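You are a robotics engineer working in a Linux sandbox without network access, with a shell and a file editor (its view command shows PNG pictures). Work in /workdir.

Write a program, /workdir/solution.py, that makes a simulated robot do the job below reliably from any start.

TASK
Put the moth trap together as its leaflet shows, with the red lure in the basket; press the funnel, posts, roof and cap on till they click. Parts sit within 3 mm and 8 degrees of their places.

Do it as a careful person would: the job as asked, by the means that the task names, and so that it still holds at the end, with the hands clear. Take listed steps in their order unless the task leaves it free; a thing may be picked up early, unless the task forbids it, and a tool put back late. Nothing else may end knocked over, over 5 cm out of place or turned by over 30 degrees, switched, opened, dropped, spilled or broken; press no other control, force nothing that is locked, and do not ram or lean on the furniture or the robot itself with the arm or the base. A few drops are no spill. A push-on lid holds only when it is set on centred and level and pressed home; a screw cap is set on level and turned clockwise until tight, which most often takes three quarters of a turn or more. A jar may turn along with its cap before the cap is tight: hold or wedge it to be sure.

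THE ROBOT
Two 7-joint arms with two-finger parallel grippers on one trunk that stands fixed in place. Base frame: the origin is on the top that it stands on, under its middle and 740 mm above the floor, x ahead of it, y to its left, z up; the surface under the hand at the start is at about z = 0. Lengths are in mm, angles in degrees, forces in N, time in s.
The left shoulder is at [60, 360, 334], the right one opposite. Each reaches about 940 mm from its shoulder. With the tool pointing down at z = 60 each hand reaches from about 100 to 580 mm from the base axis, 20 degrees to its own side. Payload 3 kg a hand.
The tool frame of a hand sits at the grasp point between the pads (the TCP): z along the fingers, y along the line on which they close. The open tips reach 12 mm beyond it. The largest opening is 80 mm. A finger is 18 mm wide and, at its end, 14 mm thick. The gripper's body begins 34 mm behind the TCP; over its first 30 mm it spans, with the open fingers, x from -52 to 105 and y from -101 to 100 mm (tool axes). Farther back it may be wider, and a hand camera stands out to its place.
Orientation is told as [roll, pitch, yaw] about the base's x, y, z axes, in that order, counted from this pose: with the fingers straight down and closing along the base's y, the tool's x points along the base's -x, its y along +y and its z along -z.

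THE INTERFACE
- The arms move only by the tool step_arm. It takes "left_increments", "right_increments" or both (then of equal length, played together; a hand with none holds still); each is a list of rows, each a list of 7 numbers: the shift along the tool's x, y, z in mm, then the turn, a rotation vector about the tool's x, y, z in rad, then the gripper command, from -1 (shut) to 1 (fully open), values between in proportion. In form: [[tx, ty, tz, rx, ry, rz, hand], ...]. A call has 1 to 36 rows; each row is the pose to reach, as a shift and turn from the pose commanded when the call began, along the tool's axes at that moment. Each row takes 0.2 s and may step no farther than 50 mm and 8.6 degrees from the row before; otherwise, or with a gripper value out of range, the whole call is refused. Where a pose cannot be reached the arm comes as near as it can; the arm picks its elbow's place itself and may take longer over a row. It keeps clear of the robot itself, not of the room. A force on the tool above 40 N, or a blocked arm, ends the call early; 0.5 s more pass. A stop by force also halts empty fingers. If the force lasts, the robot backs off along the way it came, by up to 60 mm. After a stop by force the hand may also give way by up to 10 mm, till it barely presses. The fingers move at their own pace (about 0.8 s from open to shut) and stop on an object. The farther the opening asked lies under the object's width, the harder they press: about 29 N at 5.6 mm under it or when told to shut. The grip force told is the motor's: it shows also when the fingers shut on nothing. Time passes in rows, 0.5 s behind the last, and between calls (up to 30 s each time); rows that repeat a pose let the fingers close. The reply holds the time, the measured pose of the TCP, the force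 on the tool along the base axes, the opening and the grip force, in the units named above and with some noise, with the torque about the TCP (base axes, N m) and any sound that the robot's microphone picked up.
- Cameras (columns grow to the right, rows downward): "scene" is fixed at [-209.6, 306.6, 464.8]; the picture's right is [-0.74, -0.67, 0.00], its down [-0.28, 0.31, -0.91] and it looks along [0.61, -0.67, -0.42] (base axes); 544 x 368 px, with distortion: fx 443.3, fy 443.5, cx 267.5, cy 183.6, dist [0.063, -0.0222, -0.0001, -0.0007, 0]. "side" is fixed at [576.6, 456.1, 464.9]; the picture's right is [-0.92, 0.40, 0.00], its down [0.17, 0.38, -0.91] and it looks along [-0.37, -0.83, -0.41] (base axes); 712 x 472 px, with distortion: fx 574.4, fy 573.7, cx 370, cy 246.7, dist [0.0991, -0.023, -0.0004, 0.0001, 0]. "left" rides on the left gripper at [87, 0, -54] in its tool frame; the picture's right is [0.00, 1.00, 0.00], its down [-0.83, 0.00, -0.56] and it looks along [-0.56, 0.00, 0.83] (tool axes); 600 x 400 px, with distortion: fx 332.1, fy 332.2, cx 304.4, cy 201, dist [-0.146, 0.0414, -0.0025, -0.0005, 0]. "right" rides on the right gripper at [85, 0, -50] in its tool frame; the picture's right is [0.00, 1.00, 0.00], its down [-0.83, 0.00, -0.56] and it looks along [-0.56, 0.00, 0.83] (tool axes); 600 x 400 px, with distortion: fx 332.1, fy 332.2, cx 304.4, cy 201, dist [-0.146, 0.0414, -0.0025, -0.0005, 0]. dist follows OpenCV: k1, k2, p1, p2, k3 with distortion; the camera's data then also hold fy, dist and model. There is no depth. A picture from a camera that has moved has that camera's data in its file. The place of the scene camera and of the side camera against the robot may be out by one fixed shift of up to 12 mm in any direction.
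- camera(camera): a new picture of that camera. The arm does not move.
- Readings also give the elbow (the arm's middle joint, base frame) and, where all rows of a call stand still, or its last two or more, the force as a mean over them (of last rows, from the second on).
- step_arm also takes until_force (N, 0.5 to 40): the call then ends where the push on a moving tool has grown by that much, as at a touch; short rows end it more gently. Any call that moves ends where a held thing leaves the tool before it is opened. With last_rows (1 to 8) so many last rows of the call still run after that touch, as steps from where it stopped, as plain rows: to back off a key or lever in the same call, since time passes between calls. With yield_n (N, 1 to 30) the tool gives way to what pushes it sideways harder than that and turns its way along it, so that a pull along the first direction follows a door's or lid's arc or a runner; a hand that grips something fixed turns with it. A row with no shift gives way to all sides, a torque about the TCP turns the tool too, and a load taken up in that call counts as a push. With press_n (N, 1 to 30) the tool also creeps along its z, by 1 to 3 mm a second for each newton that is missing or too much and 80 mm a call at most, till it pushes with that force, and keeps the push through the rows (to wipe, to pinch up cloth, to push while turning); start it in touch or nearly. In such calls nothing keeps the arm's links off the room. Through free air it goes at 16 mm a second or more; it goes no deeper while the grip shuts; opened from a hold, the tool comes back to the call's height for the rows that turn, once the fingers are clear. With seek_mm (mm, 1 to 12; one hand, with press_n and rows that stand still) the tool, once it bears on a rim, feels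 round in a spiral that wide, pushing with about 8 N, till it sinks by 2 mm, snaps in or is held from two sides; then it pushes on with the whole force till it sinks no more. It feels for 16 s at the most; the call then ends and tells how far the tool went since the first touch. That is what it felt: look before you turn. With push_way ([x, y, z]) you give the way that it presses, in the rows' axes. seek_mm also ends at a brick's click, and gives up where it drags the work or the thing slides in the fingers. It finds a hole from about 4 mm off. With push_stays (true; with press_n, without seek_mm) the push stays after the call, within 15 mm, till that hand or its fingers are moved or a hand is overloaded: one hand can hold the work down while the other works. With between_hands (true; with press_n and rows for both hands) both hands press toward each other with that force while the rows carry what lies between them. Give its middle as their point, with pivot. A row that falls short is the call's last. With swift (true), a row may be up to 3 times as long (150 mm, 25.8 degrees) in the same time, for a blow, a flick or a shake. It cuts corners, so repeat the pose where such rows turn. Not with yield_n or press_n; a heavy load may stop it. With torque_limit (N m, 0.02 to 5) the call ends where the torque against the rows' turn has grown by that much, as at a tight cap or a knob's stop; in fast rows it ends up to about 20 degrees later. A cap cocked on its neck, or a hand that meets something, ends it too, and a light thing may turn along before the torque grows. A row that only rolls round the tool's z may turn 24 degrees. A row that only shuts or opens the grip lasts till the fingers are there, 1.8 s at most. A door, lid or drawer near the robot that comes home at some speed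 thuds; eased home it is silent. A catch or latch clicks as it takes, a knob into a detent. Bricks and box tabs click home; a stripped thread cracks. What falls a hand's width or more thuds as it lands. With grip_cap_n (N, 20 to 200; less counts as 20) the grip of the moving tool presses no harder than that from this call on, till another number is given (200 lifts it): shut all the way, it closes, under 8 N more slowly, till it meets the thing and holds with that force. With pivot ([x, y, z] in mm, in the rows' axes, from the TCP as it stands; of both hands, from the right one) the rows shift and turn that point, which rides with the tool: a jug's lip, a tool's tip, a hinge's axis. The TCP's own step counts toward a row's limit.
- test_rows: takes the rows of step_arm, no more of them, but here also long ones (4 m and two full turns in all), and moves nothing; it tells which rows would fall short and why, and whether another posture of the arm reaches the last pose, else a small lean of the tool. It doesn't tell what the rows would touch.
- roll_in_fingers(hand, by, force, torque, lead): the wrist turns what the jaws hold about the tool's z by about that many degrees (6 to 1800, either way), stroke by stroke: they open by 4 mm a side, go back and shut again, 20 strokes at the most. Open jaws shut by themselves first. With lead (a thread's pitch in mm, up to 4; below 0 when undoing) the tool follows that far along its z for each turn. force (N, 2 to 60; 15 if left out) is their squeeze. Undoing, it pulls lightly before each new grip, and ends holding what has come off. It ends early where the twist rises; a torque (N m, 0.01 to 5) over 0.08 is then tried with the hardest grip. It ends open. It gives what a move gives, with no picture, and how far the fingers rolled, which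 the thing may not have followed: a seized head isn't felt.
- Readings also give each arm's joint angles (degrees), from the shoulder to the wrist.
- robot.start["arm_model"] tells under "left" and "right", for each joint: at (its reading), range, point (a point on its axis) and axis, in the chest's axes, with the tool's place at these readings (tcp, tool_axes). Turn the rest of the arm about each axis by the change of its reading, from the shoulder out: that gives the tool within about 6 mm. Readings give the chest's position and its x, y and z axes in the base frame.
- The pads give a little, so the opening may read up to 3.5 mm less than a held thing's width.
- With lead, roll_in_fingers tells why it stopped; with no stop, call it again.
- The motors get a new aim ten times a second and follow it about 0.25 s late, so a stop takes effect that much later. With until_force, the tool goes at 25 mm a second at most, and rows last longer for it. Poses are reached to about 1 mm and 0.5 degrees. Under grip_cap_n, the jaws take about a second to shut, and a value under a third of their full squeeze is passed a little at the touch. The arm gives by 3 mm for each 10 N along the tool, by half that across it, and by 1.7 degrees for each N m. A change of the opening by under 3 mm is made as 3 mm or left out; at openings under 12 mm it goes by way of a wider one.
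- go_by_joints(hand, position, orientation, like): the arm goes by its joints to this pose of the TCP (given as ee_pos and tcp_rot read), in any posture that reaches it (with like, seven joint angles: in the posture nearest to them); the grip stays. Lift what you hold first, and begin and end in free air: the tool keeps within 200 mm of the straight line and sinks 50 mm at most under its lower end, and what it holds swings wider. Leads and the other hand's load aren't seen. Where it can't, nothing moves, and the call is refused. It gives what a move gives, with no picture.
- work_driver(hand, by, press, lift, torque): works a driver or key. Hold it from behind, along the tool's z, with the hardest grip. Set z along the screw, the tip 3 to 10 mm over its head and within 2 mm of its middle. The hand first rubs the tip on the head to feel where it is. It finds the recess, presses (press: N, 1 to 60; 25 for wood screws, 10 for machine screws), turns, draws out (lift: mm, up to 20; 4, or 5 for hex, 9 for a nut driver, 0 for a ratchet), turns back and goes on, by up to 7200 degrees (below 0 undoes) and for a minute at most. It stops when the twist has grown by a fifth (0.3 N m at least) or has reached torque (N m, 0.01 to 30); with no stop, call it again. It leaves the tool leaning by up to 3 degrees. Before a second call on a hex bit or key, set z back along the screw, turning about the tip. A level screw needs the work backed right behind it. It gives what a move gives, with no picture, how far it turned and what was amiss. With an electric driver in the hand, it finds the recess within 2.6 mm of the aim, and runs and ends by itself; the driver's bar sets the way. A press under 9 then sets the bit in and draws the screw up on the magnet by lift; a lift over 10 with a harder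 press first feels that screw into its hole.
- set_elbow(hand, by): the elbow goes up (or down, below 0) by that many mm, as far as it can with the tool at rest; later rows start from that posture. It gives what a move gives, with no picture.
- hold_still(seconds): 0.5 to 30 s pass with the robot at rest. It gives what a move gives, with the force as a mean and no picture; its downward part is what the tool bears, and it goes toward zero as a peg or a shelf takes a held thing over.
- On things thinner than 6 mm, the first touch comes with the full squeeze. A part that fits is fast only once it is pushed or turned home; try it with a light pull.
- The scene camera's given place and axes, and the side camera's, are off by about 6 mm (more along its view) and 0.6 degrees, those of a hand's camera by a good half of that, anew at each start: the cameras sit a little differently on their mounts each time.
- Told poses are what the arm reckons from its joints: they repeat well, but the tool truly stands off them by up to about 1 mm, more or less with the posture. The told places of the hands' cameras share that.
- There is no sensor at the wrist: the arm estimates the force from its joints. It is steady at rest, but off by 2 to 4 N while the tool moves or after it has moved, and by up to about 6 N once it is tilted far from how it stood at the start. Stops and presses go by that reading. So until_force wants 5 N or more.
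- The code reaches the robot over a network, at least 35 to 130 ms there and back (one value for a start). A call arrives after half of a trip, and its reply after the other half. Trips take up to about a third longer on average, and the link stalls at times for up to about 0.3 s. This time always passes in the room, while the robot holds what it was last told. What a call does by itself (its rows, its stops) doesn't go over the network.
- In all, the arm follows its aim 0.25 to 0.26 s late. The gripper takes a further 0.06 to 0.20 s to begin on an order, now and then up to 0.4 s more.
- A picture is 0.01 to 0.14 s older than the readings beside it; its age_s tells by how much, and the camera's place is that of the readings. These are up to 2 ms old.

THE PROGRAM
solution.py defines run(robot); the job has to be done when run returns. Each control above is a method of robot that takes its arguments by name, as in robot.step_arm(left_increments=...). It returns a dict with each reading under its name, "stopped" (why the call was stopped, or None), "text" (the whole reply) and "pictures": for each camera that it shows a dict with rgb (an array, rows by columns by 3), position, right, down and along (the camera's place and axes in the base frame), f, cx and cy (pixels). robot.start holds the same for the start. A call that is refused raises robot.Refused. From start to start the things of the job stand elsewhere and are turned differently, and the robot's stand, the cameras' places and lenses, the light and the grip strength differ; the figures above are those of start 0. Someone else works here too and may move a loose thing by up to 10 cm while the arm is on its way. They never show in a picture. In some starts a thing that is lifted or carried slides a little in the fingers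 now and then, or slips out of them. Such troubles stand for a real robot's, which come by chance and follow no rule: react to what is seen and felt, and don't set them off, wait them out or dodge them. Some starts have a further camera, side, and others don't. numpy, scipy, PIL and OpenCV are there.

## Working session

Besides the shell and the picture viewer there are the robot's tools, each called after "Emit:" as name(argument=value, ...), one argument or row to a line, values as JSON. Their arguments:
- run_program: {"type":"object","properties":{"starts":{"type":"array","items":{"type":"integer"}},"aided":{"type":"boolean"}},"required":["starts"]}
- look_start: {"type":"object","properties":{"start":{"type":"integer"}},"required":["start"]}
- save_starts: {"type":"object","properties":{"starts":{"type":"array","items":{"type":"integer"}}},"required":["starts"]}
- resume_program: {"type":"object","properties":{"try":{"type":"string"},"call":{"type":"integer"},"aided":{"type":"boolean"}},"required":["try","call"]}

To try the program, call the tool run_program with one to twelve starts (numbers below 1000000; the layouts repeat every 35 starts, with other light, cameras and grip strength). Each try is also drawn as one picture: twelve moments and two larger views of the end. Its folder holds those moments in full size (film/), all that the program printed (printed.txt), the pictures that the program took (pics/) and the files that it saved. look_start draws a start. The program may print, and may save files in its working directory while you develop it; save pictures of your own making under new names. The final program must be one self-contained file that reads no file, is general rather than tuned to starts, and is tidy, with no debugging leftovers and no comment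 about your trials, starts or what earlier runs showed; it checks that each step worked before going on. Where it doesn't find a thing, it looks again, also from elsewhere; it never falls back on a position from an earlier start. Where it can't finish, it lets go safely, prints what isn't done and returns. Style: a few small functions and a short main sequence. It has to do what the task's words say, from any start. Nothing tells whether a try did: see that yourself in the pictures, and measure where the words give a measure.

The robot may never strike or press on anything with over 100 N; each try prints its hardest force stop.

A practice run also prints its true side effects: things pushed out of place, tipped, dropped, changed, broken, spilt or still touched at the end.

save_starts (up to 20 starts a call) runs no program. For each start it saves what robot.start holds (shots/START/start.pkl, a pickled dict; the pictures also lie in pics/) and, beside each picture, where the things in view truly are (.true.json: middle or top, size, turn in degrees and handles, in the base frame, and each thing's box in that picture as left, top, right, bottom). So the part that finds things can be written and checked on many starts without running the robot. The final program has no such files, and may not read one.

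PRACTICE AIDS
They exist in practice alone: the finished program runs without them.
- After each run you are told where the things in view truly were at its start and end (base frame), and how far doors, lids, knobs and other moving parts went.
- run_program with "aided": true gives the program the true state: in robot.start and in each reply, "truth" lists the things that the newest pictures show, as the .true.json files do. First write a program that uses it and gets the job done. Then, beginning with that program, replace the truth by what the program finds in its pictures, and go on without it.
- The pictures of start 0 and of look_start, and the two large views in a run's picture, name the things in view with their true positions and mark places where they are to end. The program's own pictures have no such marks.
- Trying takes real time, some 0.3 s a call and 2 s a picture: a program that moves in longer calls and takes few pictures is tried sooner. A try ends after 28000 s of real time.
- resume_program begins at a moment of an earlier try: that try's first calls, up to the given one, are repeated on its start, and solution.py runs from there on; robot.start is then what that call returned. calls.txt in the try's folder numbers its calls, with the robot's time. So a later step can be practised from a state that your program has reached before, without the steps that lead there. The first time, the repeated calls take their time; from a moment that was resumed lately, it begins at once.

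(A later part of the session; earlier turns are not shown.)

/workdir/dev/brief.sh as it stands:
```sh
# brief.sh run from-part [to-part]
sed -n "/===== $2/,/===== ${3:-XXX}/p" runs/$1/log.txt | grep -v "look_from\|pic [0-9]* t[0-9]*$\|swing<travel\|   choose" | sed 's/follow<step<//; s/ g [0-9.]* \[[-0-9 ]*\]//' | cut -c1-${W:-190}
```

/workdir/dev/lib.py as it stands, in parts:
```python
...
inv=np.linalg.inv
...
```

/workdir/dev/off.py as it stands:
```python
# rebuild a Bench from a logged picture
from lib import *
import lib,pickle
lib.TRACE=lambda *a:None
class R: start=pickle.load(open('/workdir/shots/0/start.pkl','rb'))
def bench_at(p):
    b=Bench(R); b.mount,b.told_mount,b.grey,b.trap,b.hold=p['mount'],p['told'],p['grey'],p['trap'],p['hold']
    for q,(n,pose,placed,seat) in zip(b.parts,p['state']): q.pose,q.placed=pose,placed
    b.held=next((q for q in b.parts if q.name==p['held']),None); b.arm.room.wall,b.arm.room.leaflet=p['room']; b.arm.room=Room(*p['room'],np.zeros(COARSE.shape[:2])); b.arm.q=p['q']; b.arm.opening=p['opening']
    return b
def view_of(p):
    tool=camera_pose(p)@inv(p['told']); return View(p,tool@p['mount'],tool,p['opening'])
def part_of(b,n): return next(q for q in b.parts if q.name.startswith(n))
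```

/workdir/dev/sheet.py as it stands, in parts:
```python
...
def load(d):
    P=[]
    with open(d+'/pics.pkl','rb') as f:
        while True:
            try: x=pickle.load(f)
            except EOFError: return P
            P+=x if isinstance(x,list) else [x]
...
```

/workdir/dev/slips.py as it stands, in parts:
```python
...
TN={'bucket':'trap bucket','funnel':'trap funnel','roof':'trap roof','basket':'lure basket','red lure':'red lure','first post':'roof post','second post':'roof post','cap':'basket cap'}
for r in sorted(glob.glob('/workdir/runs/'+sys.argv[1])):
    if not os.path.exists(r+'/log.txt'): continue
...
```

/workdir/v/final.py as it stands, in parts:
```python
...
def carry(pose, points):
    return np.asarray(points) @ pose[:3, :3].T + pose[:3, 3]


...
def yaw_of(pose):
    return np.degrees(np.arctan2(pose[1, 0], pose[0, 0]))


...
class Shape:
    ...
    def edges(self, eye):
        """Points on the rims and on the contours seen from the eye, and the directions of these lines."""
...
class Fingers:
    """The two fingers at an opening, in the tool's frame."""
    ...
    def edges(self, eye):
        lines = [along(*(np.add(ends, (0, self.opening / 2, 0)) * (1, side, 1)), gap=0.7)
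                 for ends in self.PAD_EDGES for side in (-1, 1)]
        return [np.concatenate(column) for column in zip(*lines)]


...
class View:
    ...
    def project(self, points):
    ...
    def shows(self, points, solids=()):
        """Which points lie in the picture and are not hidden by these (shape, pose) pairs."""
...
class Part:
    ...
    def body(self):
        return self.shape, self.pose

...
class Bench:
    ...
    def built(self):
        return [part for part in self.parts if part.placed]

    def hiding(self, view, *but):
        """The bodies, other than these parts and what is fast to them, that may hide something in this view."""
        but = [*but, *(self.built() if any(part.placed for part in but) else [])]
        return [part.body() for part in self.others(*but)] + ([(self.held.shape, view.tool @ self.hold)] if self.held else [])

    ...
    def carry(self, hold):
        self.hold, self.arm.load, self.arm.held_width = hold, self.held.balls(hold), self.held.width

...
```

Emit:
run_program(
  starts=[160,161,162,163,164,165,166,167],
  aided=true,
)

```text
start 160: the program ran to its end; ended at 141 s after 77 calls; force stops 1, the hardest at 55 N; side effects: none; picture: runs/019_start160/film.png
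truly, at the start (base frame, mm): trap bucket middle [339.0, -357.0, 43.0], turned -104.0 degrees; lure basket middle [228.0, -165.0, 22.0], turned 40.0 degrees; red lure middle [162.0, -121.0, 16.0], turned -11.0 degrees; trap funnel middle [386.0, 39.0, 22.0], turned 44.0 degrees; roof post middle [288.0, -250.0, 39.0], turned -90.0 degrees; roof post middle [340.0, -250.0, 39.0], turned -90.0 degrees; trap roof middle [367.0, -141.0, 9.0], turned -173.0 degrees; basket cap middle [223.0, -65.0, 13.0], turned 47.0 degrees; leaflet middle [613.0, -130.0, 133.0], turned -89.0 degrees; cracked barrel middle [329.0, 185.0, 58.0], turned -90.0 degrees
truly, at the end (base frame, mm): trap bucket middle [381.0, -300.0, 47.0], turned -106.0 degrees; lure basket middle [228.0, -165.0, 22.0], turned 40.0 degrees; red lure middle [162.0, -121.0, 16.0], turned -11.0 degrees; trap funnel middle [386.0, 39.0, 22.0], turned 44.0 degrees; roof post middle [288.0, -250.0, 39.0], turned -90.0 degrees; roof post middle [337.0, -248.0, 39.0], turned -90.0 degrees; trap roof middle [367.0, -141.0, 9.0], turned -173.0 degrees; basket cap middle [223.0, -65.0, 13.0], turned 47.0 degrees; dosing cup middle [354.0, 370.0, 185.0], turned -90.0 degrees; lock ring middle [354.0, 370.0, 159.0], turned -90.0 degrees; hand sprayer middle [354.0, 369.0, 79.0], turned -90.0 degrees; leaflet middle [613.0, -130.0, 133.0], turned -89.0 degrees; leaflet middle [613.0, 370.0, 133.0], turned -90.0 degrees
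Again, as dropped for practice
Not done, as the arm was stopped on its way. Still to go on: bucket, funnel, first post, second post, roof, basket, red lure, cap.

start 161: the program ran to its end; ended at 327 s after 221 calls; force stops 0; side effects: none; picture: runs/019_start161/film.png
truly, at the start (base frame, mm): trap bucket middle [372.0, -400.0, 43.0], turned 93.0 degrees; lure basket middle [426.0, -275.0, 22.0], turned 76.0 degrees; red lure middle [376.0, -297.0, 16.0], turned 116.0 degrees; trap funnel middle [129.0, -39.0, 22.0], turned -103.0 degrees; roof post middle [288.0, -250.0, 39.0], turned -90.0 degrees; roof post middle [340.0, -250.0, 39.0], turned -90.0 degrees; trap roof middle [401.0, 1.0, 9.0], turned -71.0 degrees; basket cap middle [245.0, -322.0, 13.0], turned -172.0 degrees; leaflet middle [608.0, -199.0, 133.0], turned -91.0 degrees
truly, at the end (base frame, mm): trap bucket middle [290.0, -113.0, 43.0], turned 111.0 degrees; lure basket middle [291.0, -113.0, 155.0], turned 123.0 degrees; red lure middle [293.0, -113.0, 154.0], turned 158.0 degrees; trap funnel middle [290.0, -113.0, 81.0], turned -136.0 degrees; roof post middle [257.0, -145.0, 124.0], turned -48.0 degrees; roof post middle [323.0, -82.0, 124.0], turned -40.0 degrees; trap roof middle [290.0, -113.0, 155.0], turned -136.0 degrees; basket cap middle [291.0, -113.0, 180.0], turned 128.0 degrees; dosing cup middle [354.0, 370.0, 185.0], turned -90.0 degrees; lock ring middle [354.0, 370.0, 159.0], turned -90.0 degrees; leaflet middle [608.0, -199.0, 133.0], turned -91.0 degrees; hand sprayer middle [354.0, 369.0, 79.0], turned -90.0 degrees; leaflet middle [613.0, 370.0, 133.0], turned -90.0 degrees
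Again, as dropped for practice
The trap is together.

start 162: the program ran to its end; ended at 332 s after 219 calls; force stops 0; side effects: none; picture: runs/019_start162/film.png
truly, at the start (base frame, mm): trap bucket middle [426.0, -231.0, 43.0], turned -173.0 degrees; lure basket middle [218.0, -218.0, 22.0], turned -117.0 degrees; red lure middle [190.0, -160.0, 16.0], turned -21.0 degrees; trap funnel middle [277.0, -118.0, 22.0], turned -179.0 degrees; roof post middle [288.0, -250.0, 39.0], turned -90.0 degrees; roof post middle [340.0, -250.0, 39.0], turned -90.0 degrees; trap roof middle [434.0, 0.0, 9.0], turned -90.0 degrees; basket cap middle [211.0, -281.0, 13.0], turned 101.0 degrees; leaflet middle [615.0, -150.0, 133.0], turned -90.0 degrees; cracked barrel middle [329.0, 185.0, 58.0], turned -90.0 degrees
truly, at the end (base frame, mm): trap bucket middle [391.0, -378.0, 43.0], turned 174.0 degrees; lure basket middle [391.0, -379.0, 155.0], turned -118.0 degrees; red lure middle [393.0, -380.0, 154.0], turned -11.0 degrees; trap funnel middle [391.0, -378.0, 81.0], turned 167.0 degrees; roof post middle [346.0, -368.0, 124.0], turned -106.0 degrees; roof post middle [436.0, -389.0, 124.0], turned 177.0 degrees; trap roof middle [391.0, -378.0, 155.0], turned 167.0 degrees; basket cap middle [391.0, -379.0, 180.0], turned 90.0 degrees; dosing cup middle [354.0, 370.0, 185.0], turned -90.0 degrees; hand sprayer middle [354.0, 369.0, 79.0], turned -90.0 degrees; leaflet middle [615.0, -150.0, 133.0], turned -90.0 degrees; leaflet middle [613.0, 370.0, 133.0], turned -90.0 degrees
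Again, as dropped for practice
The trap is together.

start 163: the program ran to its end; ended at 323 s after 221 calls; force stops 0; side effects: none; picture: runs/019_start163/film.png
truly, at the start (base frame, mm): trap bucket middle [259.0, -380.0, 43.0], turned 64.0 degrees; lure basket middle [345.0, -130.0, 22.0], turned -139.0 degrees; red lure middle [418.0, -300.0, 16.0], turned -106.0 degrees; trap funnel middle [155.0, -25.0, 22.0], turned 159.0 degrees; roof post middle [288.0, -250.0, 39.0], turned -90.0 degrees; roof post middle [340.0, -250.0, 39.0], turned -90.0 degrees; trap roof middle [394.0, 0.0, 9.0], turned -65.0 degrees; basket cap middle [291.0, -199.0, 13.0], turned 8.0 degrees; leaflet middle [619.0, -165.0, 133.0], turned -89.0 degrees; cracked barrel middle [329.0, 185.0, 58.0], turned -90.0 degrees
truly, at the end (base frame, mm): trap bucket middle [262.0, 49.0, 43.0], turned -129.0 degrees; lure basket middle [263.0, 49.0, 155.0], turned -171.0 degrees; red lure middle [264.0, 49.0, 154.0], turned -107.0 degrees; trap funnel middle [262.0, 49.0, 81.0], turned 149.0 degrees; roof post middle [223.0, 72.0, 124.0], turned 43.0 degrees; roof post middle [302.0, 25.0, 124.0], turned -102.0 degrees; trap roof middle [262.0, 49.0, 155.0], turned -31.0 degrees; basket cap middle [263.0, 49.0, 180.0], turned 23.0 degrees; dosing cup middle [354.0, 370.0, 185.0], turned -90.0 degrees; lock ring middle [354.0, 370.0, 159.0], turned -90.0 degrees; leaflet middle [619.0, -165.0, 133.0], turned -89.0 degrees; hand sprayer middle [354.0, 369.0, 79.0], turned -90.0 degrees; leaflet middle [613.0, 370.0, 133.0], turned -90.0 degrees
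Again, as dropped for practice
The trap is together.

start 164: the program ran to its end; ended at 321 s after 224 calls; force stops 0; side effects: none; picture: runs/019_start164/film.png
truly, at the start (base frame, mm): trap bucket middle [214.0, -136.0, 43.0], turned 147.0 degrees; lure basket middle [426.0, -241.0, 22.0], turned -72.0 degrees; red lure middle [461.0, -374.0, 16.0], turned -12.0 degrees; trap funnel middle [191.0, 18.0, 22.0], turned -9.0 degrees; roof post middle [288.0, -250.0, 39.0], turned -90.0 degrees; roof post middle [340.0, -250.0, 39.0], turned -90.0 degrees; trap roof middle [418.0, -80.0, 9.0], turned -85.0 degrees; basket cap middle [305.0, -375.0, 13.0], turned -19.0 degrees; leaflet middle [616.0, -139.0, 133.0], turned -89.0 degrees; cracked barrel middle [329.0, 185.0, 58.0], turned -90.0 degrees
truly, at the end (base frame, mm): trap bucket middle [273.0, -105.0, 43.0], turned 147.0 degrees; lure basket middle [273.0, -104.0, 155.0], turned -76.0 degrees; red lure middle [275.0, -105.0, 154.0], turned -25.0 degrees; trap funnel middle [273.0, -105.0, 81.0], turned 91.0 degrees; roof post middle [273.0, -151.0, 124.0], turned -93.0 degrees; roof post middle [272.0, -59.0, 124.0], turned 11.0 degrees; trap roof middle [273.0, -105.0, 155.0], turned -89.0 degrees; basket cap middle [273.0, -104.0, 180.0], turned 22.0 degrees; leaflet middle [616.0, -139.0, 133.0], turned -89.0 degrees; hand sprayer middle [354.0, 369.0, 79.0], turned -90.0 degrees; leaflet middle [613.0, 370.0, 133.0], turned -90.0 degrees
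Again, as dropped for practice
The trap is together.

start 165: the program ran to its end; ended at 425 s after 228 calls; force stops 0; side effects: none; picture: runs/019_start165/film.png
truly, at the start (base frame, mm): trap bucket middle [323.0, -263.0, 43.0], turned -80.0 degrees; lure basket middle [350.0, -410.0, 22.0], turned -132.0 degrees; red lure middle [227.0, -256.0, 16.0], turned -108.0 degrees; trap funnel middle [235.0, -71.0, 22.0], turned 125.0 degrees; roof post middle [288.0, -350.0, 39.0], turned -90.0 degrees; roof post middle [340.0, -350.0, 39.0], turned -90.0 degrees; trap roof middle [434.0, -49.0, 9.0], turned -89.0 degrees; basket cap middle [187.0, -324.0, 13.0], turned 41.0 degrees; leaflet middle [615.0, -250.0, 133.0], turned -90.0 degrees; cracked barrel middle [329.0, 85.0, 58.0], turned -90.0 degrees; leaflet middle [613.0, 270.0, 133.0], turned -90.0 degrees; dosing cup middle [354.0, 270.0, 185.0], turned -90.0 degrees; lock ring middle [354.0, 270.0, 159.0], turned -90.0 degrees
truly, at the end (base frame, mm): trap bucket middle [465.0, -235.0, 43.0], turned -70.0 degrees; lure basket middle [350.0, -410.0, 22.0], turned -132.0 degrees; red lure middle [227.0, -256.0, 16.0], turned -108.0 degrees; trap funnel middle [465.0, -235.0, 81.0], turned 10.0 degrees; roof post middle [511.0, -227.0, 124.0], turned 150.0 degrees; roof post middle [420.0, -243.0, 124.0], turned -67.0 degrees; trap roof middle [434.0, -50.0, 9.0], turned -93.0 degrees; basket cap middle [187.0, -324.0, 13.0], turned 41.0 degrees; dosing cup middle [354.0, 270.0, 185.0], turned -90.0 degrees; lock ring middle [354.0, 270.0, 159.0], turned -90.0 degrees; cracked barrel middle [329.0, 85.0, 58.0], turned -90.0 degrees; hand sprayer middle [354.0, 269.0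, 79.0], turned -90.0 degrees; leaflet middle [615.0, -250.0, 133.0], turned -90.0 degrees
Again, as dropped for practice
Again, as the part slipped out of the fingers
Not done, as the roof does not go in. Still to go on: roof, basket, red lure, cap.

start 166: the program ran to its end; ended at 162 s after 111 calls; force stops 0; side effects: none; picture: runs/019_start166/film.png
truly, at the start (base frame, mm): trap bucket middle [266.0, -340.0, 43.0], turned 161.0 degrees; lure basket middle [193.0, -145.0, 22.0], turned -103.0 degrees; red lure middle [277.0, -189.0, 16.0], turned -103.0 degrees; trap funnel middle [186.0, 1.0, 22.0], turned 82.0 degrees; roof post middle [288.0, -250.0, 39.0], turned -90.0 degrees; roof post middle [340.0, -250.0, 39.0], turned -90.0 degrees; trap roof middle [430.0, -48.0, 9.0], turned -89.0 degrees; basket cap middle [439.0, -289.0, 13.0], turned 65.0 degrees; leaflet middle [615.0, -150.0, 133.0], turned -90.0 degrees; cracked barrel middle [329.0, 185.0, 58.0], turned -90.0 degrees
truly, at the end (base frame, mm): trap bucket middle [379.0, -397.0, 43.0], turned 146.0 degrees; lure basket middle [193.0, -145.0, 22.0], turned -103.0 degrees; red lure middle [277.0, -189.0, 16.0], turned -103.0 degrees; trap funnel middle [289.0, -109.0, 22.0], turned 63.0 degrees; roof post middle [288.0, -250.0, 39.0], turned -90.0 degrees; roof post middle [340.0, -250.0, 39.0], turned -90.0 degrees; trap roof middle [430.0, -48.0, 9.0], turned -89.0 degrees; basket cap middle [439.0, -289.0, 13.0], turned 65.0 degrees; hand sprayer middle [354.0, 369.0, 79.0], turned -90.0 degrees; leaflet middle [615.0, -150.0, 133.0], turned -90.0 degrees; cracked barrel middle [329.0, 185.0, 58.0], turned -90.0 degrees; leaflet middle [613.0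, 370.0, 133.0], turned -90.0 degrees
Again, as dropped for practice
Again, as the part slipped out of the fingers
Not done, as the arm cannot get there without touching something. Still to go on: funnel, first post, second post, roof, basket, red lure, cap.

start 167: the program ran to its end; ended at 363 s after 239 calls; force stops 0; side effects: none; picture: runs/019_start167/film.png
truly, at the start (base frame, mm): trap bucket middle [339.0, -390.0, 43.0], turned 58.0 degrees; lure basket middle [209.0, -171.0, 22.0], turned -14.0 degrees; red lure middle [145.0, -245.0, 16.0], turned 31.0 degrees; trap funnel middle [250.0, 47.0, 22.0], turned 41.0 degrees; roof post middle [288.0, -250.0, 39.0], turned -90.0 degrees; roof post middle [340.0, -250.0, 39.0], turned -90.0 degrees; trap roof middle [418.0, 35.0, 9.0], turned -91.0 degrees; basket cap middle [206.0, -247.0, 13.0], turned 163.0 degrees; leaflet middle [615.0, -150.0, 133.0], turned -90.0 degrees; cracked barrel middle [329.0, 185.0, 58.0], turned -90.0 degrees; leaflet middle [613.0, 370.0, 133.0], turned -90.0 degrees
truly, at the end (base frame, mm): trap bucket middle [402.0, -378.0, 43.0], turned 82.0 degrees; lure basket middle [403.0, -378.0, 155.0], turned -62.0 degrees; red lure middle [404.0, -376.0, 154.0], turned 88.0 degrees; trap funnel middle [402.0, -378.0, 81.0], turned -136.0 degrees; roof post middle [435.0, -346.0, 124.0], turned 131.0 degrees; roof post middle [369.0, -410.0, 124.0], turned -128.0 degrees; trap roof middle [402.0, -378.0, 155.0], turned -136.0 degrees; basket cap middle [403.0, -378.0, 180.0], turned -172.0 degrees; dosing cup middle [354.0, 370.0, 185.0], turned -90.0 degrees; leaflet middle [615.0, -150.0, 133.0], turned -90.0 degrees; leaflet middle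 [613.0, 370.0, 133.0], turned -90.0 degrees
Again, as dropped for practice
The trap is together.
```

```bash
cd /workdir; W=230 sh dev/brief.sh 019_start160 bucket | grep -v "open_to\|rise" | tail -32; grep "swing" runs/019_start160/log.txt | tail -4 | cut -c1-330
```

```text
     pic 14 t130 bucket d=[-2.4 -9.9 -0.6] tilt 83/82
   examine [(82, 0.56), (0, 0.17), (82, 0.55)] lean 82 0.56
   close bucket 0.56 [-0.8 -5.  -6.   5.8 -0.  -0.8]
    88.7 close_in [ 457.2 -247.8   72.3] [-0.2 34.  17.2] F [2.1 1.5 0.1] o 28.3
     pic 15 t135 bucket d=[-17.3 -19.9  -0.6] tilt 82/82
   close bucket 0.1 [-0.1 -0.6 -0.9  0.2  0.  -0. ]
   spot bucket 1 [(0.53, 420, -326, 48, 82), (0.16, 475, -263, 48, 82), (0.15, 340, -302, 48, 82), (0.15, 490, -226, 42, 0), (0.14, 331, -294, 42, 0)]
   plan 113.0 [ -2.2 -49.3  78.7  -0.  -48.   -0. ] [ -3.  16.   0. 133.   1.  65.   1.] ('stop', array([ 419.8, -325.6,    0. ]), 0)
     pic 17 t146 bucket d=[-13.2  -6.3   0.4] tilt 82/82
   examine [(82, 0.31), (0, 0.15), (82, 0.3)] lean 81 0.31
   close bucket 0.31 [-0.4 -3.1 -2.5  4.8  0.  -0.7]
   101.0 close_in [ 443.6 -386.4   73.6] [-0.1 34.  -9.8] F [ 2.   1.6 -0.2] o 28.3
     pic 18 t152 bucket d=[-11.    5.1   0.4] tilt 82/82
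   close bucket 0.25 [-0.3  1.4 -2.   0.6 -0.  -0.1]
   spot bucket 1 [(0.4, 403, -331, 48, 82), (0.21, 313, -307, 42, 0), (0.15, 399, -323, 42, 0), (0.14, 400, -313, 48, 82), (0.13, 349, -300, 48, 82)]
   plan 116.0 [ -2.2 -49.3  78.7  -0.  -48.   -0. ] [-31.  14.  24. 139.  -0.  62.  10.] ('stop', array([ 414., -350.,    0.]), 0)
     pic 20 t163 bucket d=[-4.3 11.9 -0.6] tilt 82/82
   examine [(82, 0.54), (0, 0.17), (82, 0.28)] lean 82 0.55
   close bucket 0.54 [-1.  10.  -7.3 -0.2 -0.   0. ]
   113.6 close_in [ 420.3 -376.7   73.5] [  0.   33.7 -15.8] F [ 1.4  0.7 -0.7] o 28.3
     pic 21 t168 bucket d=[-17.   24.1  -0.6] tilt 83/82 first post d=[-0.6  1.2 -0.4] tilt 6/0
   close bucket 0.15 [-0.   1.6 -0.1 -0.3 -0.   0. ]
     pic 22 t170 first post d=[-0.6  1.2 -0.4] tilt 7/0
   spot bucket 1 [(0.2, 422, -286, 48, 82), (0.16, 483, -289, 48, 82), (0.13, 373, -272, 42, 0), (0.12, 373, -278, 48, 82), (0.12, 379, -306, 48, 82)]
     pic 23 t175 first post d=[-0.6  1.2 -0.4] tilt 7/0
     pic 24 t176 first post d=[-0.6  1.2 -0.4] tilt 7/0
     pic 25 t177 first post d=[-0.6  1.2 -0.4] tilt 7/0
     pic 26 t179 first post d=[-0.6  1.2 -0.4] tilt 7/0
     pic 27 t180 first post d=[-0.6  1.2 -0.4] tilt 7/0
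     pic 28 t181 first post d=[-0.6  1.2 -0.4] tilt 7/0
   spot bucket 7 [(0.65, 382, -294, 48, 82), (0.26, 381, -288, 42, 0), (0.25, 406, -302, 48, 82), (0.21, 382, -233, 48, 82), (0.19, 378, -235, 42, 0)]
   plan 84.0 [ -2.2 -49.3  78.7  -0.  -48.   -0. ] [ 22.  13. -20. 140.   7.  62.  -2.] ('stop', array([ 414., -350.,    0.]), 0)
   127.1 swing<travel<look_from [259.5  80.4 379.3] [-0.1 40.  54.8] F [ 1.7  2.1 -1.1] o 28.3 g 0.0 [ 61  14   2  92   5 113   9]
   137.7 swing<travel<reach_round [ 425.5 -102.1  225.8] [ 1.  37.6 26.9] F [ 1.4  2.5 -1.1] o 28.3 g 0.0 [ 43  14 -11 116   7  88   3]
   139.2 swing<travel<reach_round [ 423.3 -327.6  113.9] [ 0.7 34.9  0.4] F [2.3 1.  1. ] o 28.3 g 0.1 [ 27  13 -22 138   8  65  -3] stopped (right hand): the force on the tool passed its limit at 55 N (the readings are from after the stop); the commanded pose is now the measured on
   141.1 swing<travel<approach [ 329.7 -299.6  339.6] [ 0.  50.   0.1] F [ 1.3  2.  -2. ] o 28.3 g 0.0 [  8 -14   0 134   6 110   7]
```

```bash
cd /workdir; W=200 sh dev/brief.sh 019_start165 roof | grep -v "open_to\|rise" | head -75
```

```text
===== roof
   plan 4.0 [  0.    0.   17.3   0.    0.  -30. ] [ 40.  20.   0. 139.  -0.  21. -21.] False
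   close roof 0.53 [-0.1 -0.3  0.   0.   0.   0.3]
   228.1 close_in [433.3 -47.5  34.6] [-0.1 -0.1 61.2] F [ 0.8 -1.3 -2.3] o 61.4
   close roof 0.51 [0.  0.1 0.  0.  0.  0.1]
   230.2 close_in [433.7 -48.2  17.3] [ 0.4  0.  61.8] F [ 1.3 -1.  -1.8] o 61.4
   gripped 0.49 [-0.2 -0.6  0.3 -0.1  0.1  0.1] 0.49 [-0.2 -0.6  0.3 -0.   0.   0.1]
   234.0 take [432.9 -48.8  65.5] [ 0.3  0.  61.7] F [ 1.7 -0.6 -4.6] o 16.7 stopped in row 7 (right hand): the held thing left the tool; the commanded pose is now the measured one
   spot roof 1 [(0.26, 433, -49, 8, 0), (0.13, 430, -98, 8, 0), (0.12, 472, -67, 8, 0), (0.1, 424, -10, 8, 0)]
   spot roof 7 [(0.3, 433, -49, 8, 0), (0.14, 429, 1, 8, 0), (0.13, 385, -65, 8, 0), (0.11, 388, -33, 8, 0)]
   plan 8.0 [  0.    0.   17.3   0.    0.  -30. ] [ 40.  20.  -0. 139.   0.  21. -22.] False
   examine [(0, 0.52), (0, 0.52)] lean 0 0.52
   close roof 0.52 [-0.3  0.2  0.   0.   0.  -0.1]
   262.7 close_in [433.5 -48.6  35.5] [ 0.1 -0.2 61.3] F [ 1.   0.3 -2.5] o 61.9
   close roof 0.52 [ 0.1 -0.3  0.   0.   0.   0. ]
   264.9 close_in [434.1 -48.9  17.4] [ 0.1  0.1 61.6] F [ 1.5  0.6 -1.5] o 61.9
   gripped 0.5 [-0.6 -0.6  0.3 -0.   0.1  0.1] 0.5 [-0.5 -0.6  0.3 -0.1  0.1  0.1]
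   269.1 take [433.2 -49.1  67. ] [ 0.1  0.1 61.6] F [ 0.1 -1.4 -5.3] o 39.2
     pic 56 t309 HELD roof d=[-0.5 -0.8 -0.1] tilt 0/0
   held 0.48 [ 0.  -0.  -0.1 -0.   0.   0. ] 0.48 [-0.  -0.1 -0.1 -0.  -0.   0. ] 0.48 [-0.  -0.1 -0.1 -0.  -0.   0.1] 0.47 [-0.  -0.1 -0.1 -0.  -0.   0.1]
   trap 0.49 [ 0.2 -0.2  0.1 -0.1  0.2  5.3]
   275.4 insert [ 438.7 -234.6  198.2] [  0.3   0.4 -10.1] F [ 0.5 -0.5 -3.3] o 39.2
   276.4 insert [ 438.6 -234.2  187.6] [ 0.2 -0.1 -9.6] F [ 1.2  1.7 -2. ] o 39.2
     pic 57 t313 first post d=[ 2.3 -7.9 -0.1] tilt 0/0 second post d=[-2.4  7.  -0.1] tilt 0/0 HELD roof d=[-0.8 -0.5 -0.2] tilt 0/0
   held 0.49 [-0.  0. -0. -0. -0. -0.] 0.49 [-0.  0. -0. -0. -0. -0.] 0.49 [-0.   0.  -0.  -0.1 -0.  -0. ] 0.49 [-0.   0.  -0.  -0.1 -0.  -0. ]
   trap 0.49 [-0.5 -0.1  0.1 -0.1  0.   3.1]
   277.9 insert [ 438.7 -233.3  181.4] [ 0.2 -0.1 -6.9] F [ 0.9 -0.5 -1.5] o 39.2
     pic 58 t315 first post d=[  3.6 -10.   -0.1] tilt 0/0 second post d=[-2.9  9.4 -0.1] tilt 0/0 HELD roof d=[-0.5 -0.6 -0.2] tilt 0/0
   held 0.5 [ 0. -0. -0.  0. -0.  0.] 0.5 [ 0. -0. -0.  0.  0.  0.] 0.5 [ 0.  -0.  -0.   0.1  0.  -0. ] 0.5 [-0.  -0.   0.   0.1 -0.  -0. ]
   trap 0.53 [ 0.4 -0.3 -0.4 -0.  -0.1  0.6]
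   off [-0.1  1.1 -1.3 -0.1 -0.2  0.8]
   280.1 insert [ 437.9 -234.3  176.7] [ 0.2 -0.1 -6.4] F [ 1.9 -0.6 -0.8] o 39.2 TOUCH
   foot 159.38885214518737 tight 147.5
   297.3 press [ 436.3 -234.1  176.4] [ 0.   0.  -5.9] F [ 1.6 -1.1  3.3] o 39.2 the right tool went since the first touch: [-2.1, 0.1, -0.3]
   sought 159.08901559117623
   298.2 insert [ 435.5 -234.2  185. ] [-0.1  0.  -6.4] F [-0.2  1.1 -4.8] o 39.2
   299.0 insert [ 438.6 -233.5  188.3] [ 0.5 -0.1 -5.9] F [-0.9 -0.4 -3.4] o 39.2
     pic 59 t343 first post d=[  4.5 -12.3  -0.1] tilt 0/0 second post d=[-1.4 11.1 -0.1] tilt 0/0 HELD roof d=[ 0.1 -0.7 -0.4] tilt 0/0
   held 0.47 [-0.   0.   0.3 -0.   0.   0. ] 0.47 [ 0.   0.   0.3 -0.  -0.  -0. ] 0.48 [ 0.   0.   0.3 -0.   0.  -0. ] 0.46 [ 0.1  0.1  0.4 -0.1  0.1  0. ]
   trap 0.46 [ 0.8 -0.7 -0.1 -0.1  0.   1.5]
   300.5 insert [ 439.9 -234.7  179.9] [ 0.2  0.3 -5. ] F [-0.2 -2.6 -2.7] o 39.2
     pic 60 t345 first post d=[  4.  -13.2  -0.1] tilt 0/0 second post d=[-2.9 12.3 -0.1] tilt 0/0 HELD roof d=[-0.4 -0.2 -0.7] tilt 0/0
   held 0.48 [ 0. -0.  0.  0.  0. -0.] 0.48 [ 0.  -0.   0.1  0.   0.  -0. ] 0.48 [ 0.  -0.   0.1  0.   0.  -0. ] 0.48 [ 0.  -0.   0.1  0.1 -0.  -0. ]
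   trap 0.57 [ 0.1 -0.4 -0.  -0.  -0.1  2.5]
   off [-0.1  0.1  0.6 -0.1  0.3  2.9]
   302.4 insert [ 440.3 -234.6  176.3] [ 0.2  0.2 -4.2] F [-0.8 -3.  -2.5] o 39.2 TOUCH
   foot 159.30662697770487 tight 147.5
   319.6 press [ 438.2 -236.   175.8] [ 0.   0.1 -4.9] F [ 1.9 -0.9  3.6] o 39.4 the right tool went since the first touch: [-2.3, -1.2, -0.5]
   sought 158.80629755360445
   320.6 insert [ 438.  -235.9  184.9] [-0.1  0.2 -3.9] F [ 0.   0.5 -2.6] o 39.4
   321.3 insert [ 439.5 -235.2  188.2] [ 0.4  0.  -2. ] F [-0.3 -1.5 -3.1] o 39.4
     pic 61 t377 first post d=[  4.8 -14.7  -0.1] tilt 0/0 second post d=[-5.  15.4 -0.1] tilt 0/0 HELD roof d=[-0.1 -0.9 -0.3] tilt 0/0
   held 0.49 [ 0.   0.1  0.4 -0.1 -0.1  0. ] 0.49 [ 0.   0.1  0.4 -0.1 -0.1 -0. ] 0.49 [ 0.   0.1  0.4 -0.1 -0.1 -0. ] 0.49 [ 0.   0.1  0.4 -0.1 -0.2 -0. ]
   trap 0.45 [-0.1  0.8 -0.4 -0.   0.   3.2]
   322.8 insert [ 439.9 -234.1  179.3] [0.  0.3 1. ] F [-0.8 -0.2 -3.7] o 39.4
     pic 62 t380 first post d=[  6.5 -17.7  -0.1] tilt 0/0 second post d=[-5.8 16.8 -0.1] tilt 0/0 HELD roof d=[-0.5 -1.2  0.6] tilt 0/0
   held 0.49 [-0.   0.   0.1  0.  -0.  -0. ] 0.49 [-0.   0.   0.   0.  -0.1  0. ] 0.49 [-0.   0.   0.   0.  -0.1  0. ] 0.49 [-0.   0.   0.1 -0.  -0.1  0. ]
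   trap 0.51 [ 0.4 -0.  -0.2 -0.1 -0.1 -0.6]
   off [-0.5  0.1  0.1  0.   0.2 -0.5]
   324.9 insert [ 440.2 -233.9  175.8] [0.  0.2 1. ] F [ 0.  -0.7 -2.9] o 39.4 TOUCH
   foot 159.25015209507546 tight 147.5
   342.1 press [ 441.7 -235.6  175.8] [-0.2 -0.1 -0.1] F [ 2.5 -0.9  4.1] o 39.4 the right tool went since the first touch: [1.3, -2.0, 0.0]
   sought 159.24905100891345
   343.0 insert [ 440.7 -235.7  184.6] [-0.3  0.   0.9] F [-0.1 -3.5 -4.8] o 39.4
   343.8 insert [ 439.  -234.4  186.6] [0.2 0.2 0.5] F [ 0.9 -1.  -4.3] o 39.4
     pic 63 t428 first post d=[ 11.1 -16.4  -0.1] tilt 0/0 second post d=[-0.6 18.3 -0.1] tilt 0/0 HELD roof d=[-0.6 -1.1 -0. ] tilt 0/0
   held 0.47 [-0.   0.   0.   0.1  0.   0. ] 0.47 [-0.   0.   0.   0.1  0.   0. ] 0.47 [-0.   0.   0.   0.1  0.   0. ] 0.47 [-0.   0.   0.   0.1  0.   0. ]
   trap 0.38 [ 4.7 -1.6  0.2 -0.  -0.2 -0.3]
   345.3 insert [ 444.6 -233.4  180.3] [0.2 0.2 0.5] F [-0.5 -1.9 -2.6] o 39.4
     pic 64 t431 first post d=[  6.4 -17.1  -0.1] tilt 0/0 second post d=[-5.1 17.2 -0.1] tilt 0/0 HELD roof d=[ 0.4 -0.8  0.1] tilt 0/0
   held 0.48 [ 0. -0.  0.  0.  0. -0.] 0.48 [ 0.  -0.   0.   0.1  0.  -0. ] 0.48 [ 0.   0.   0.   0.1  0.  -0. ] 0.48 [ 0.  -0.   0.   0.1  0.  -0. ]
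   trap 0.52 [ 0.8  0.4 -0.4 -0.  -0.1  0.1]
   off [-0.3 -0.8 -0.5 -0.2  0.2 -0.3]
   347.4 insert [ 444.4 -233.2  175.9] [-0.1 -0.1  0.2] F [ 0.4 -0.7 -1. ] o 39.4 TOUCH
   foot 159.3763452825574 tight 147.5
```

```bash
cd /workdir; sed -n '/^DROP/,$p' runs/019_start166/log.txt | grep -v "look_from\|pic [0-9]* t[0-9]*$" | sed 's/follow<step<//' | cut -c1-220 | head -70
```

```text
DROP funnel [ 12.3 -29.1 127. ]
    70.2 dropping<mount_part<persist [202.9  16.3 220.3] [ 0.1 -0.2 -7.4] F [-0.1  0.7 -1.7] o 32.0 g 0.0 [ 67 -15   2 154   0  41  76] heard: thud
    71.7 dropping [202.8  16.4 219.9] [ 0.  -0.2 -7.4] F [-0.2  0.5 -1.6] o 32.0 g 0.1 [ 67 -15   2 154   0  41  76]
    72.7 open_to [202.8  16.4 219.9] [ 0.  -0.2 -7.4] F [-0.2  0.5 -1.6] o 40.1 g 0.1 [ 67 -15   2 154   0  41  76]
    74.2 rise [202.9  15.9 270.3] [ 0.1 -0.2 -7.4] F [-1.2  1.3 -1.7] o 40.1 g 0.1 [ 70 -21   0 150   0  50  77]
    75.0 open_to [202.6  15.9 269.8] [ 0.  -0.2 -7.4] F [-1.2  1.4 -1.4] o 40.1 g 0.1 [ 70 -21   0 150   0  50  77]
   spot funnel 1 [(0.36, 201, 35, 21, 0), (0.11, 148, -8, 21, 0), (0.05, 228, 70, 21, 0), (-0.12, 511, -45, 21, 0)]
   spot funnel 7 [(0.38, 201, 35, 21, 0), (0.17, 205, 8, 21, 0), (-0.08, 500, -47, 21, 0)]
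   plan 9.0 [ 46.    0.   43.3  -0.   -0.  -90. ] [ 72.  13.  -0. 144.   0.  23.  79.] False
    94.8 swing<travel<reach_round [ 423.1 -125.2  213.6] [-13.4  15.   -4.8] F [-0.5  0.4 -1.9] o 40.1 g 0.1 [ 26   1   8 133  -2  66  38]
    96.9 swing<travel<reach_round [207.2  80.4  93.4] [ 0.2  0.  -7.8] F [-0.1  0.1 -1.3] o 40.1 g 0.2 [ 70  13   2 144  -1  22  80]
   examine [(0, 0.64), (0, 0.64)] lean 0 0.64
   close funnel 0.64 [0.8 0.7 0.  0.  0.  0.2]
   100.8 close_in [205.7  81.2  61.1] [-0.2 -0.1 -7.3] F [-0.9  1.5 -0.6] o 40.1 g 0.1 [ 70  19   1 143  -2  18  80]
   close funnel 0.57 [ 0.6 -0.1  0.   0.   0.  -0.2]
   103.0 close_in [206.6  81.8  43. ] [-0.1 -0.1 -7.3] F [-1.4  0.1  0.5] o 40.1 g 0.1 [ 70  22   1 142  -2  16  80]
   104.1 open_to [206.6  81.9  43. ] [-0.1 -0.1 -7.8] F [-0.8  0.7  0.2] o 18.0 g 32.2 [ 70  22   1 142  -2  16  81]
   gripped 0.56 [-0.2  0.4 -0.3  0.1  0.5 -0.1] 0.56 [-0.2  0.5 -0.3  0.2  0.5 -0.1]
   106.6 take [206.5  81.6  93.2] [-0.1 -0.1 -7.8] F [ 0.2  0.4 -2.3] o 18.0 g 31.8 [ 70  13   2 144  -1  23  80]
   choose 4 gap, dex [34.67, 0.39] [-13. -14.  -0. 163.  -1.  31.  91.]
   108.2 swing<travel<approach [317.3  -5.2 118.7] [  0.   -0.3 -25.8] F [-0.2  1.2  0.1] o 0.0 g 24.2 [ 53   6   1 149  -1  25  81] stopped (right hand): the held thing left the tool; the commanded pose is now the measu
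   109.5 open_to [316.2  -4.  118.3] [  0.   -0.4 -25.7] F [ 0.   0.7 -1.1] o 40.1 g 0.0 [ 53   6   1 149  -1  25  81]
   111.3 rise [316.3  -4.  168.7] [  0.   -0.4 -25.7] F [ 0.8  1.4 -2. ] o 40.1 g 0.0 [ 53  -2   2 149  -1  33  81]
   112.0 open_to [316.2  -3.9 168.5] [  0.   -0.4 -25.7] F [ 0.7  1.4 -2. ] o 40.1 g 0.0 [ 53  -2   2 149  -1  33  81]
   spot funnel 1 [(0.36, 300, -23, 21, 0), (0.18, 325, -62, 21, 0), (0.1, 342, -34, 21, 0), (0.08, 366, 14, 21, 0)]
   spot funnel 7 [(0.4, 300, -25, 21, 0), (0.17, 322, -37, 21, 0), (0.09, 365, -37, 21, 0), (-0.03, 500, -42, 21, 0)]
   plan 9.0 [ 46.    0.   43.3  -0.   -0.  -90. ] [ 55.  12.   0. 145.  -0.  22.  82.] False
   131.5 swing<travel<reach_round [ 450.4 -180.   212.1] [-13.5  14.8 -14.2] F [-0.3  0.4 -1.6] o 40.1 g 0.1 [ 20   1   5 134  -2  65  39]
   133.4 swing<travel<reach_round [320.9  17.5  93.1] [ -0.1  -0.2 -26.6] F [ 0.  -1.1 -0.7] o 40.1 g 0.1 [ 54  13   2 145  -2  22  83]
     pic 31 t170 funnel d=[-12.2 -84.4   0.6] tilt 0/0
   examine [(0, 0.06), (0, 0.06)] lean 4 0.06
   close funnel 0.06 [-0.2 -5.4  0.   0.   0.  -7.1]
   spot funnel 1 [(0.42, 287, -109, 21, 0), (0.15, 301, -87, 21, 0), (0.09, 371, -112, 21, 0), (0.06, 298, -55, 21, 0)]
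   plan 10.0 [ 46.   -0.6  44.9   9.4   9.4 -89.6] [ 49.   5.   0. 156.  28.  26.  50.] False
   141.0 swing<travel<reach_round [308.6 -67.6  95.1] [  0.   12.  -26.5] F [ 0.5  0.8 -0.2] o 40.1 g 0.1 [ 49   5   0 156  28  26  50]
   examine [(0, 0.67), (0, 0.68)] lean 0 0.68
   close funnel 0.67 [ 0.  -0.1  0.   0.   0.  -0. ]
   144.8 close_in [308.4 -68.1  62.7] [ -0.1  12.  -26.6] F [-0.6  1.1 -1.7] o 40.1 g 0.1 [ 48  11   2 154  33  21  45]
   close funnel 0.6 [-0.5  0.4  0.   0.   0.   0. ]
   146.8 close_in [307.8 -67.7  44.7] [ -0.1  12.  -27. ] F [ 0.  -0.8  0.2] o 40.1 g 0.0 [ 47  15   4 153  36  18  42]
   147.9 open_to [307.8 -67.8  44.7] [ -0.1  12.  -27. ] F [ 0.2 -0.9  0.4] o 18.0 g 31.4 [ 47  15   4 153  36  18  42]
   gripped 0.57 [ 0.4  0.1 -0.5  0.   0.3 -0. ] 0.57 [ 0.4  0.1 -0.5  0.   0.3 -0. ]
   150.4 take [308.  -68.6  94.8] [ -0.1  12.  -27. ] F [ 0.3  0.3 -1. ] o 18.0 g 32.1 [ 48   4   1 156  28  25  50]
   choose 0 gap, dex [35.06, 0.23] [ 49.   4.   0. 156.  28.  25.  50.]
   151.2 swing<travel<approach [307.2 -67.7  95.3] [ -0.1  12.  -27. ] F [-0.6 -0.4 -1.9] o 18.0 g 32.3 [ 48   4   1 156  28  26  50]
     pic 36 t191 HELD funnel d=[-1.1  0.5 -0.4] tilt 0/0
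   held 0.56 [-0. -0. -0. -0. -0. -0.] 0.56 [-0. -0. -0. -0. -0. -0.] 0.56 [-0.  -0.1 -0.1 -0.   0.  -0.1] 0.56 [-0.  -0.1 -0.1 -0.   0.  -0.1]
   153.8 set_down [307.9 -67.8  57.1] [  0.3  11.8 -26.9] F [-0.9 -0.1  0. ] o 18.0 g 31.6 [ 47  12   3 154  35  19  44]
   155.7 set_down [308.2 -67.9  44.9] [  0.2  11.8 -27. ] F [0.1 1.1 1.6] o 18.0 g 31.7 [ 46  15   4 153  37  18  42]
   156.7 open_to [308.3 -68.   43.6] [  0.5  12.2 -26.9] F [ 1.1 -0.2 -0.6] o 40.1 g 0.0 [ 46  15   5 153  38  18  41]
   158.4 rise [308.  -68.5  93.2] [  0.5  12.1 -26.9] F [-0.2  0.7 -2.3] o 40.1 g 0.0 [ 47   5   2 156  29  25  49]
   set down 0.66 [ 0.2 -0.7 -0.5 -0.1  0.1 -0.1]
   choose 4 gap, dex [109.15, 0.52] [ 36.  -4.  -0. 116.  11. 109.  16.]
   160.4 swing<travel<approach [329.9 -38.1 212.1] [-1.1 27.9 -1.6] F [ 0.  -0.6 -1. ] o 40.1 g 0.1 [ 43   0   0 136  20  67  32]
   162.1 swing<travel<approach [341.  -99.7 380.5] [-0.2 41.8 19.8] F [ 0.5  0.1 -1.5] o 40.1 g 0.0 [ 39  -4  -2 116  11 109  16]
```

```bash
cd /workdir/dev; cat > t25.py <<'E'
from off import *
P=load('/workdir/runs/'+sys.argv[1]); ims=[]
for i in eval(sys.argv[2]):
    p=P[i]; b=bench_at(p); v=view_of(p)
    im=np.clip(255*(p['rgb'][:,:,::-1]/p['rgb'].max())**.6,0,255).astype(np.uint8).copy()
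    for q in b.built():
        pts=carry(q.pose,q.shape.edges(carry(inv(q.pose),v.eye[:3,3]))[0]); pts=pts[v.shows(pts,[(Fingers(v.opening),v.tool)]+b.hiding(v,*b.built())+[x.body() for x in b.built()])]
        for a in v.project(pts).round().astype(int): cv2.circle(im,tuple(map(int,a)),1,(255,0,0),-1)
    ims.append(im); print(i,p['tag'],yaw_of(b.trap).round(1),[t['yaw'] for t in p['truth'] if t['name']=='trap funnel'])
cv2.imwrite('/workdir/v/a.png',np.vstack([np.hstack(ims[k:k+2]) for k in range(0,len(ims),2)]))
E
python3 t25.py 019_start165 "[42,56,57,58]"; grep -h "   trap" ../runs/019_start165/log.txt | head -20
```

```text
42 height_over_seat<mount_part<persist 15.0 [11.0]
56 bring<insert<mount_part 14.9 [11.0]
57 insert<mount_part<persist 20.3 [11.0]
58 insert<mount_part<persist 23.3 [11.0]
   trap 0.68 [ 0.1 -0.2 -0.2 -0.   0.   0. ]
   trap 0.53 [-0.4  0.2  0.   0.4  0.2 -0. ]
   trap 0.48 [0.  0.  0.5 0.4 0.2 0. ]
   trap 0.65 [ 1.3 -0.1  0.5  0.  -0.1  0.2]
   trap 0.62 [-0.1 -0.1  0.5 -0.  -0.   0.1]
   trap 0.62 [ 0.2  0.2  0.6 -0.1  0.   0.1]
   trap 0.61 [ 0.7 -0.1  0.5  0.   0.  -0.2]
   trap 0.61 [-0.   0.1  0.4 -0.   0.  -0.5]
   trap 0.59 [ 0.   0.4  0.2  0.  -0.   0.1]
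   trap 0.57 [ 0.  -0.3  0.6  0.  -0.1  0.5]
   trap 0.58 [ 3.4 -2.6  0.5  0.1  0.  -0.1]
   trap 0.49 [ 0.2 -0.2  0.1 -0.1  0.2  5.3]
   trap 0.49 [-0.5 -0.1  0.1 -0.1  0.   3.1]
   trap 0.53 [ 0.4 -0.3 -0.4 -0.  -0.1  0.6]
   trap 0.46 [ 0.8 -0.7 -0.1 -0.1  0.   1.5]
   trap 0.57 [ 0.1 -0.4 -0.  -0.  -0.1  2.5]
   trap 0.45 [-0.1  0.8 -0.4 -0.   0.   3.2]
   trap 0.51 [ 0.4 -0.  -0.2 -0.1 -0.1 -0.6]
   trap 0.38 [ 4.7 -1.6  0.2 -0.  -0.2 -0.3]
   trap 0.52 [ 0.8  0.4 -0.4 -0.  -0.1  0.1]
```

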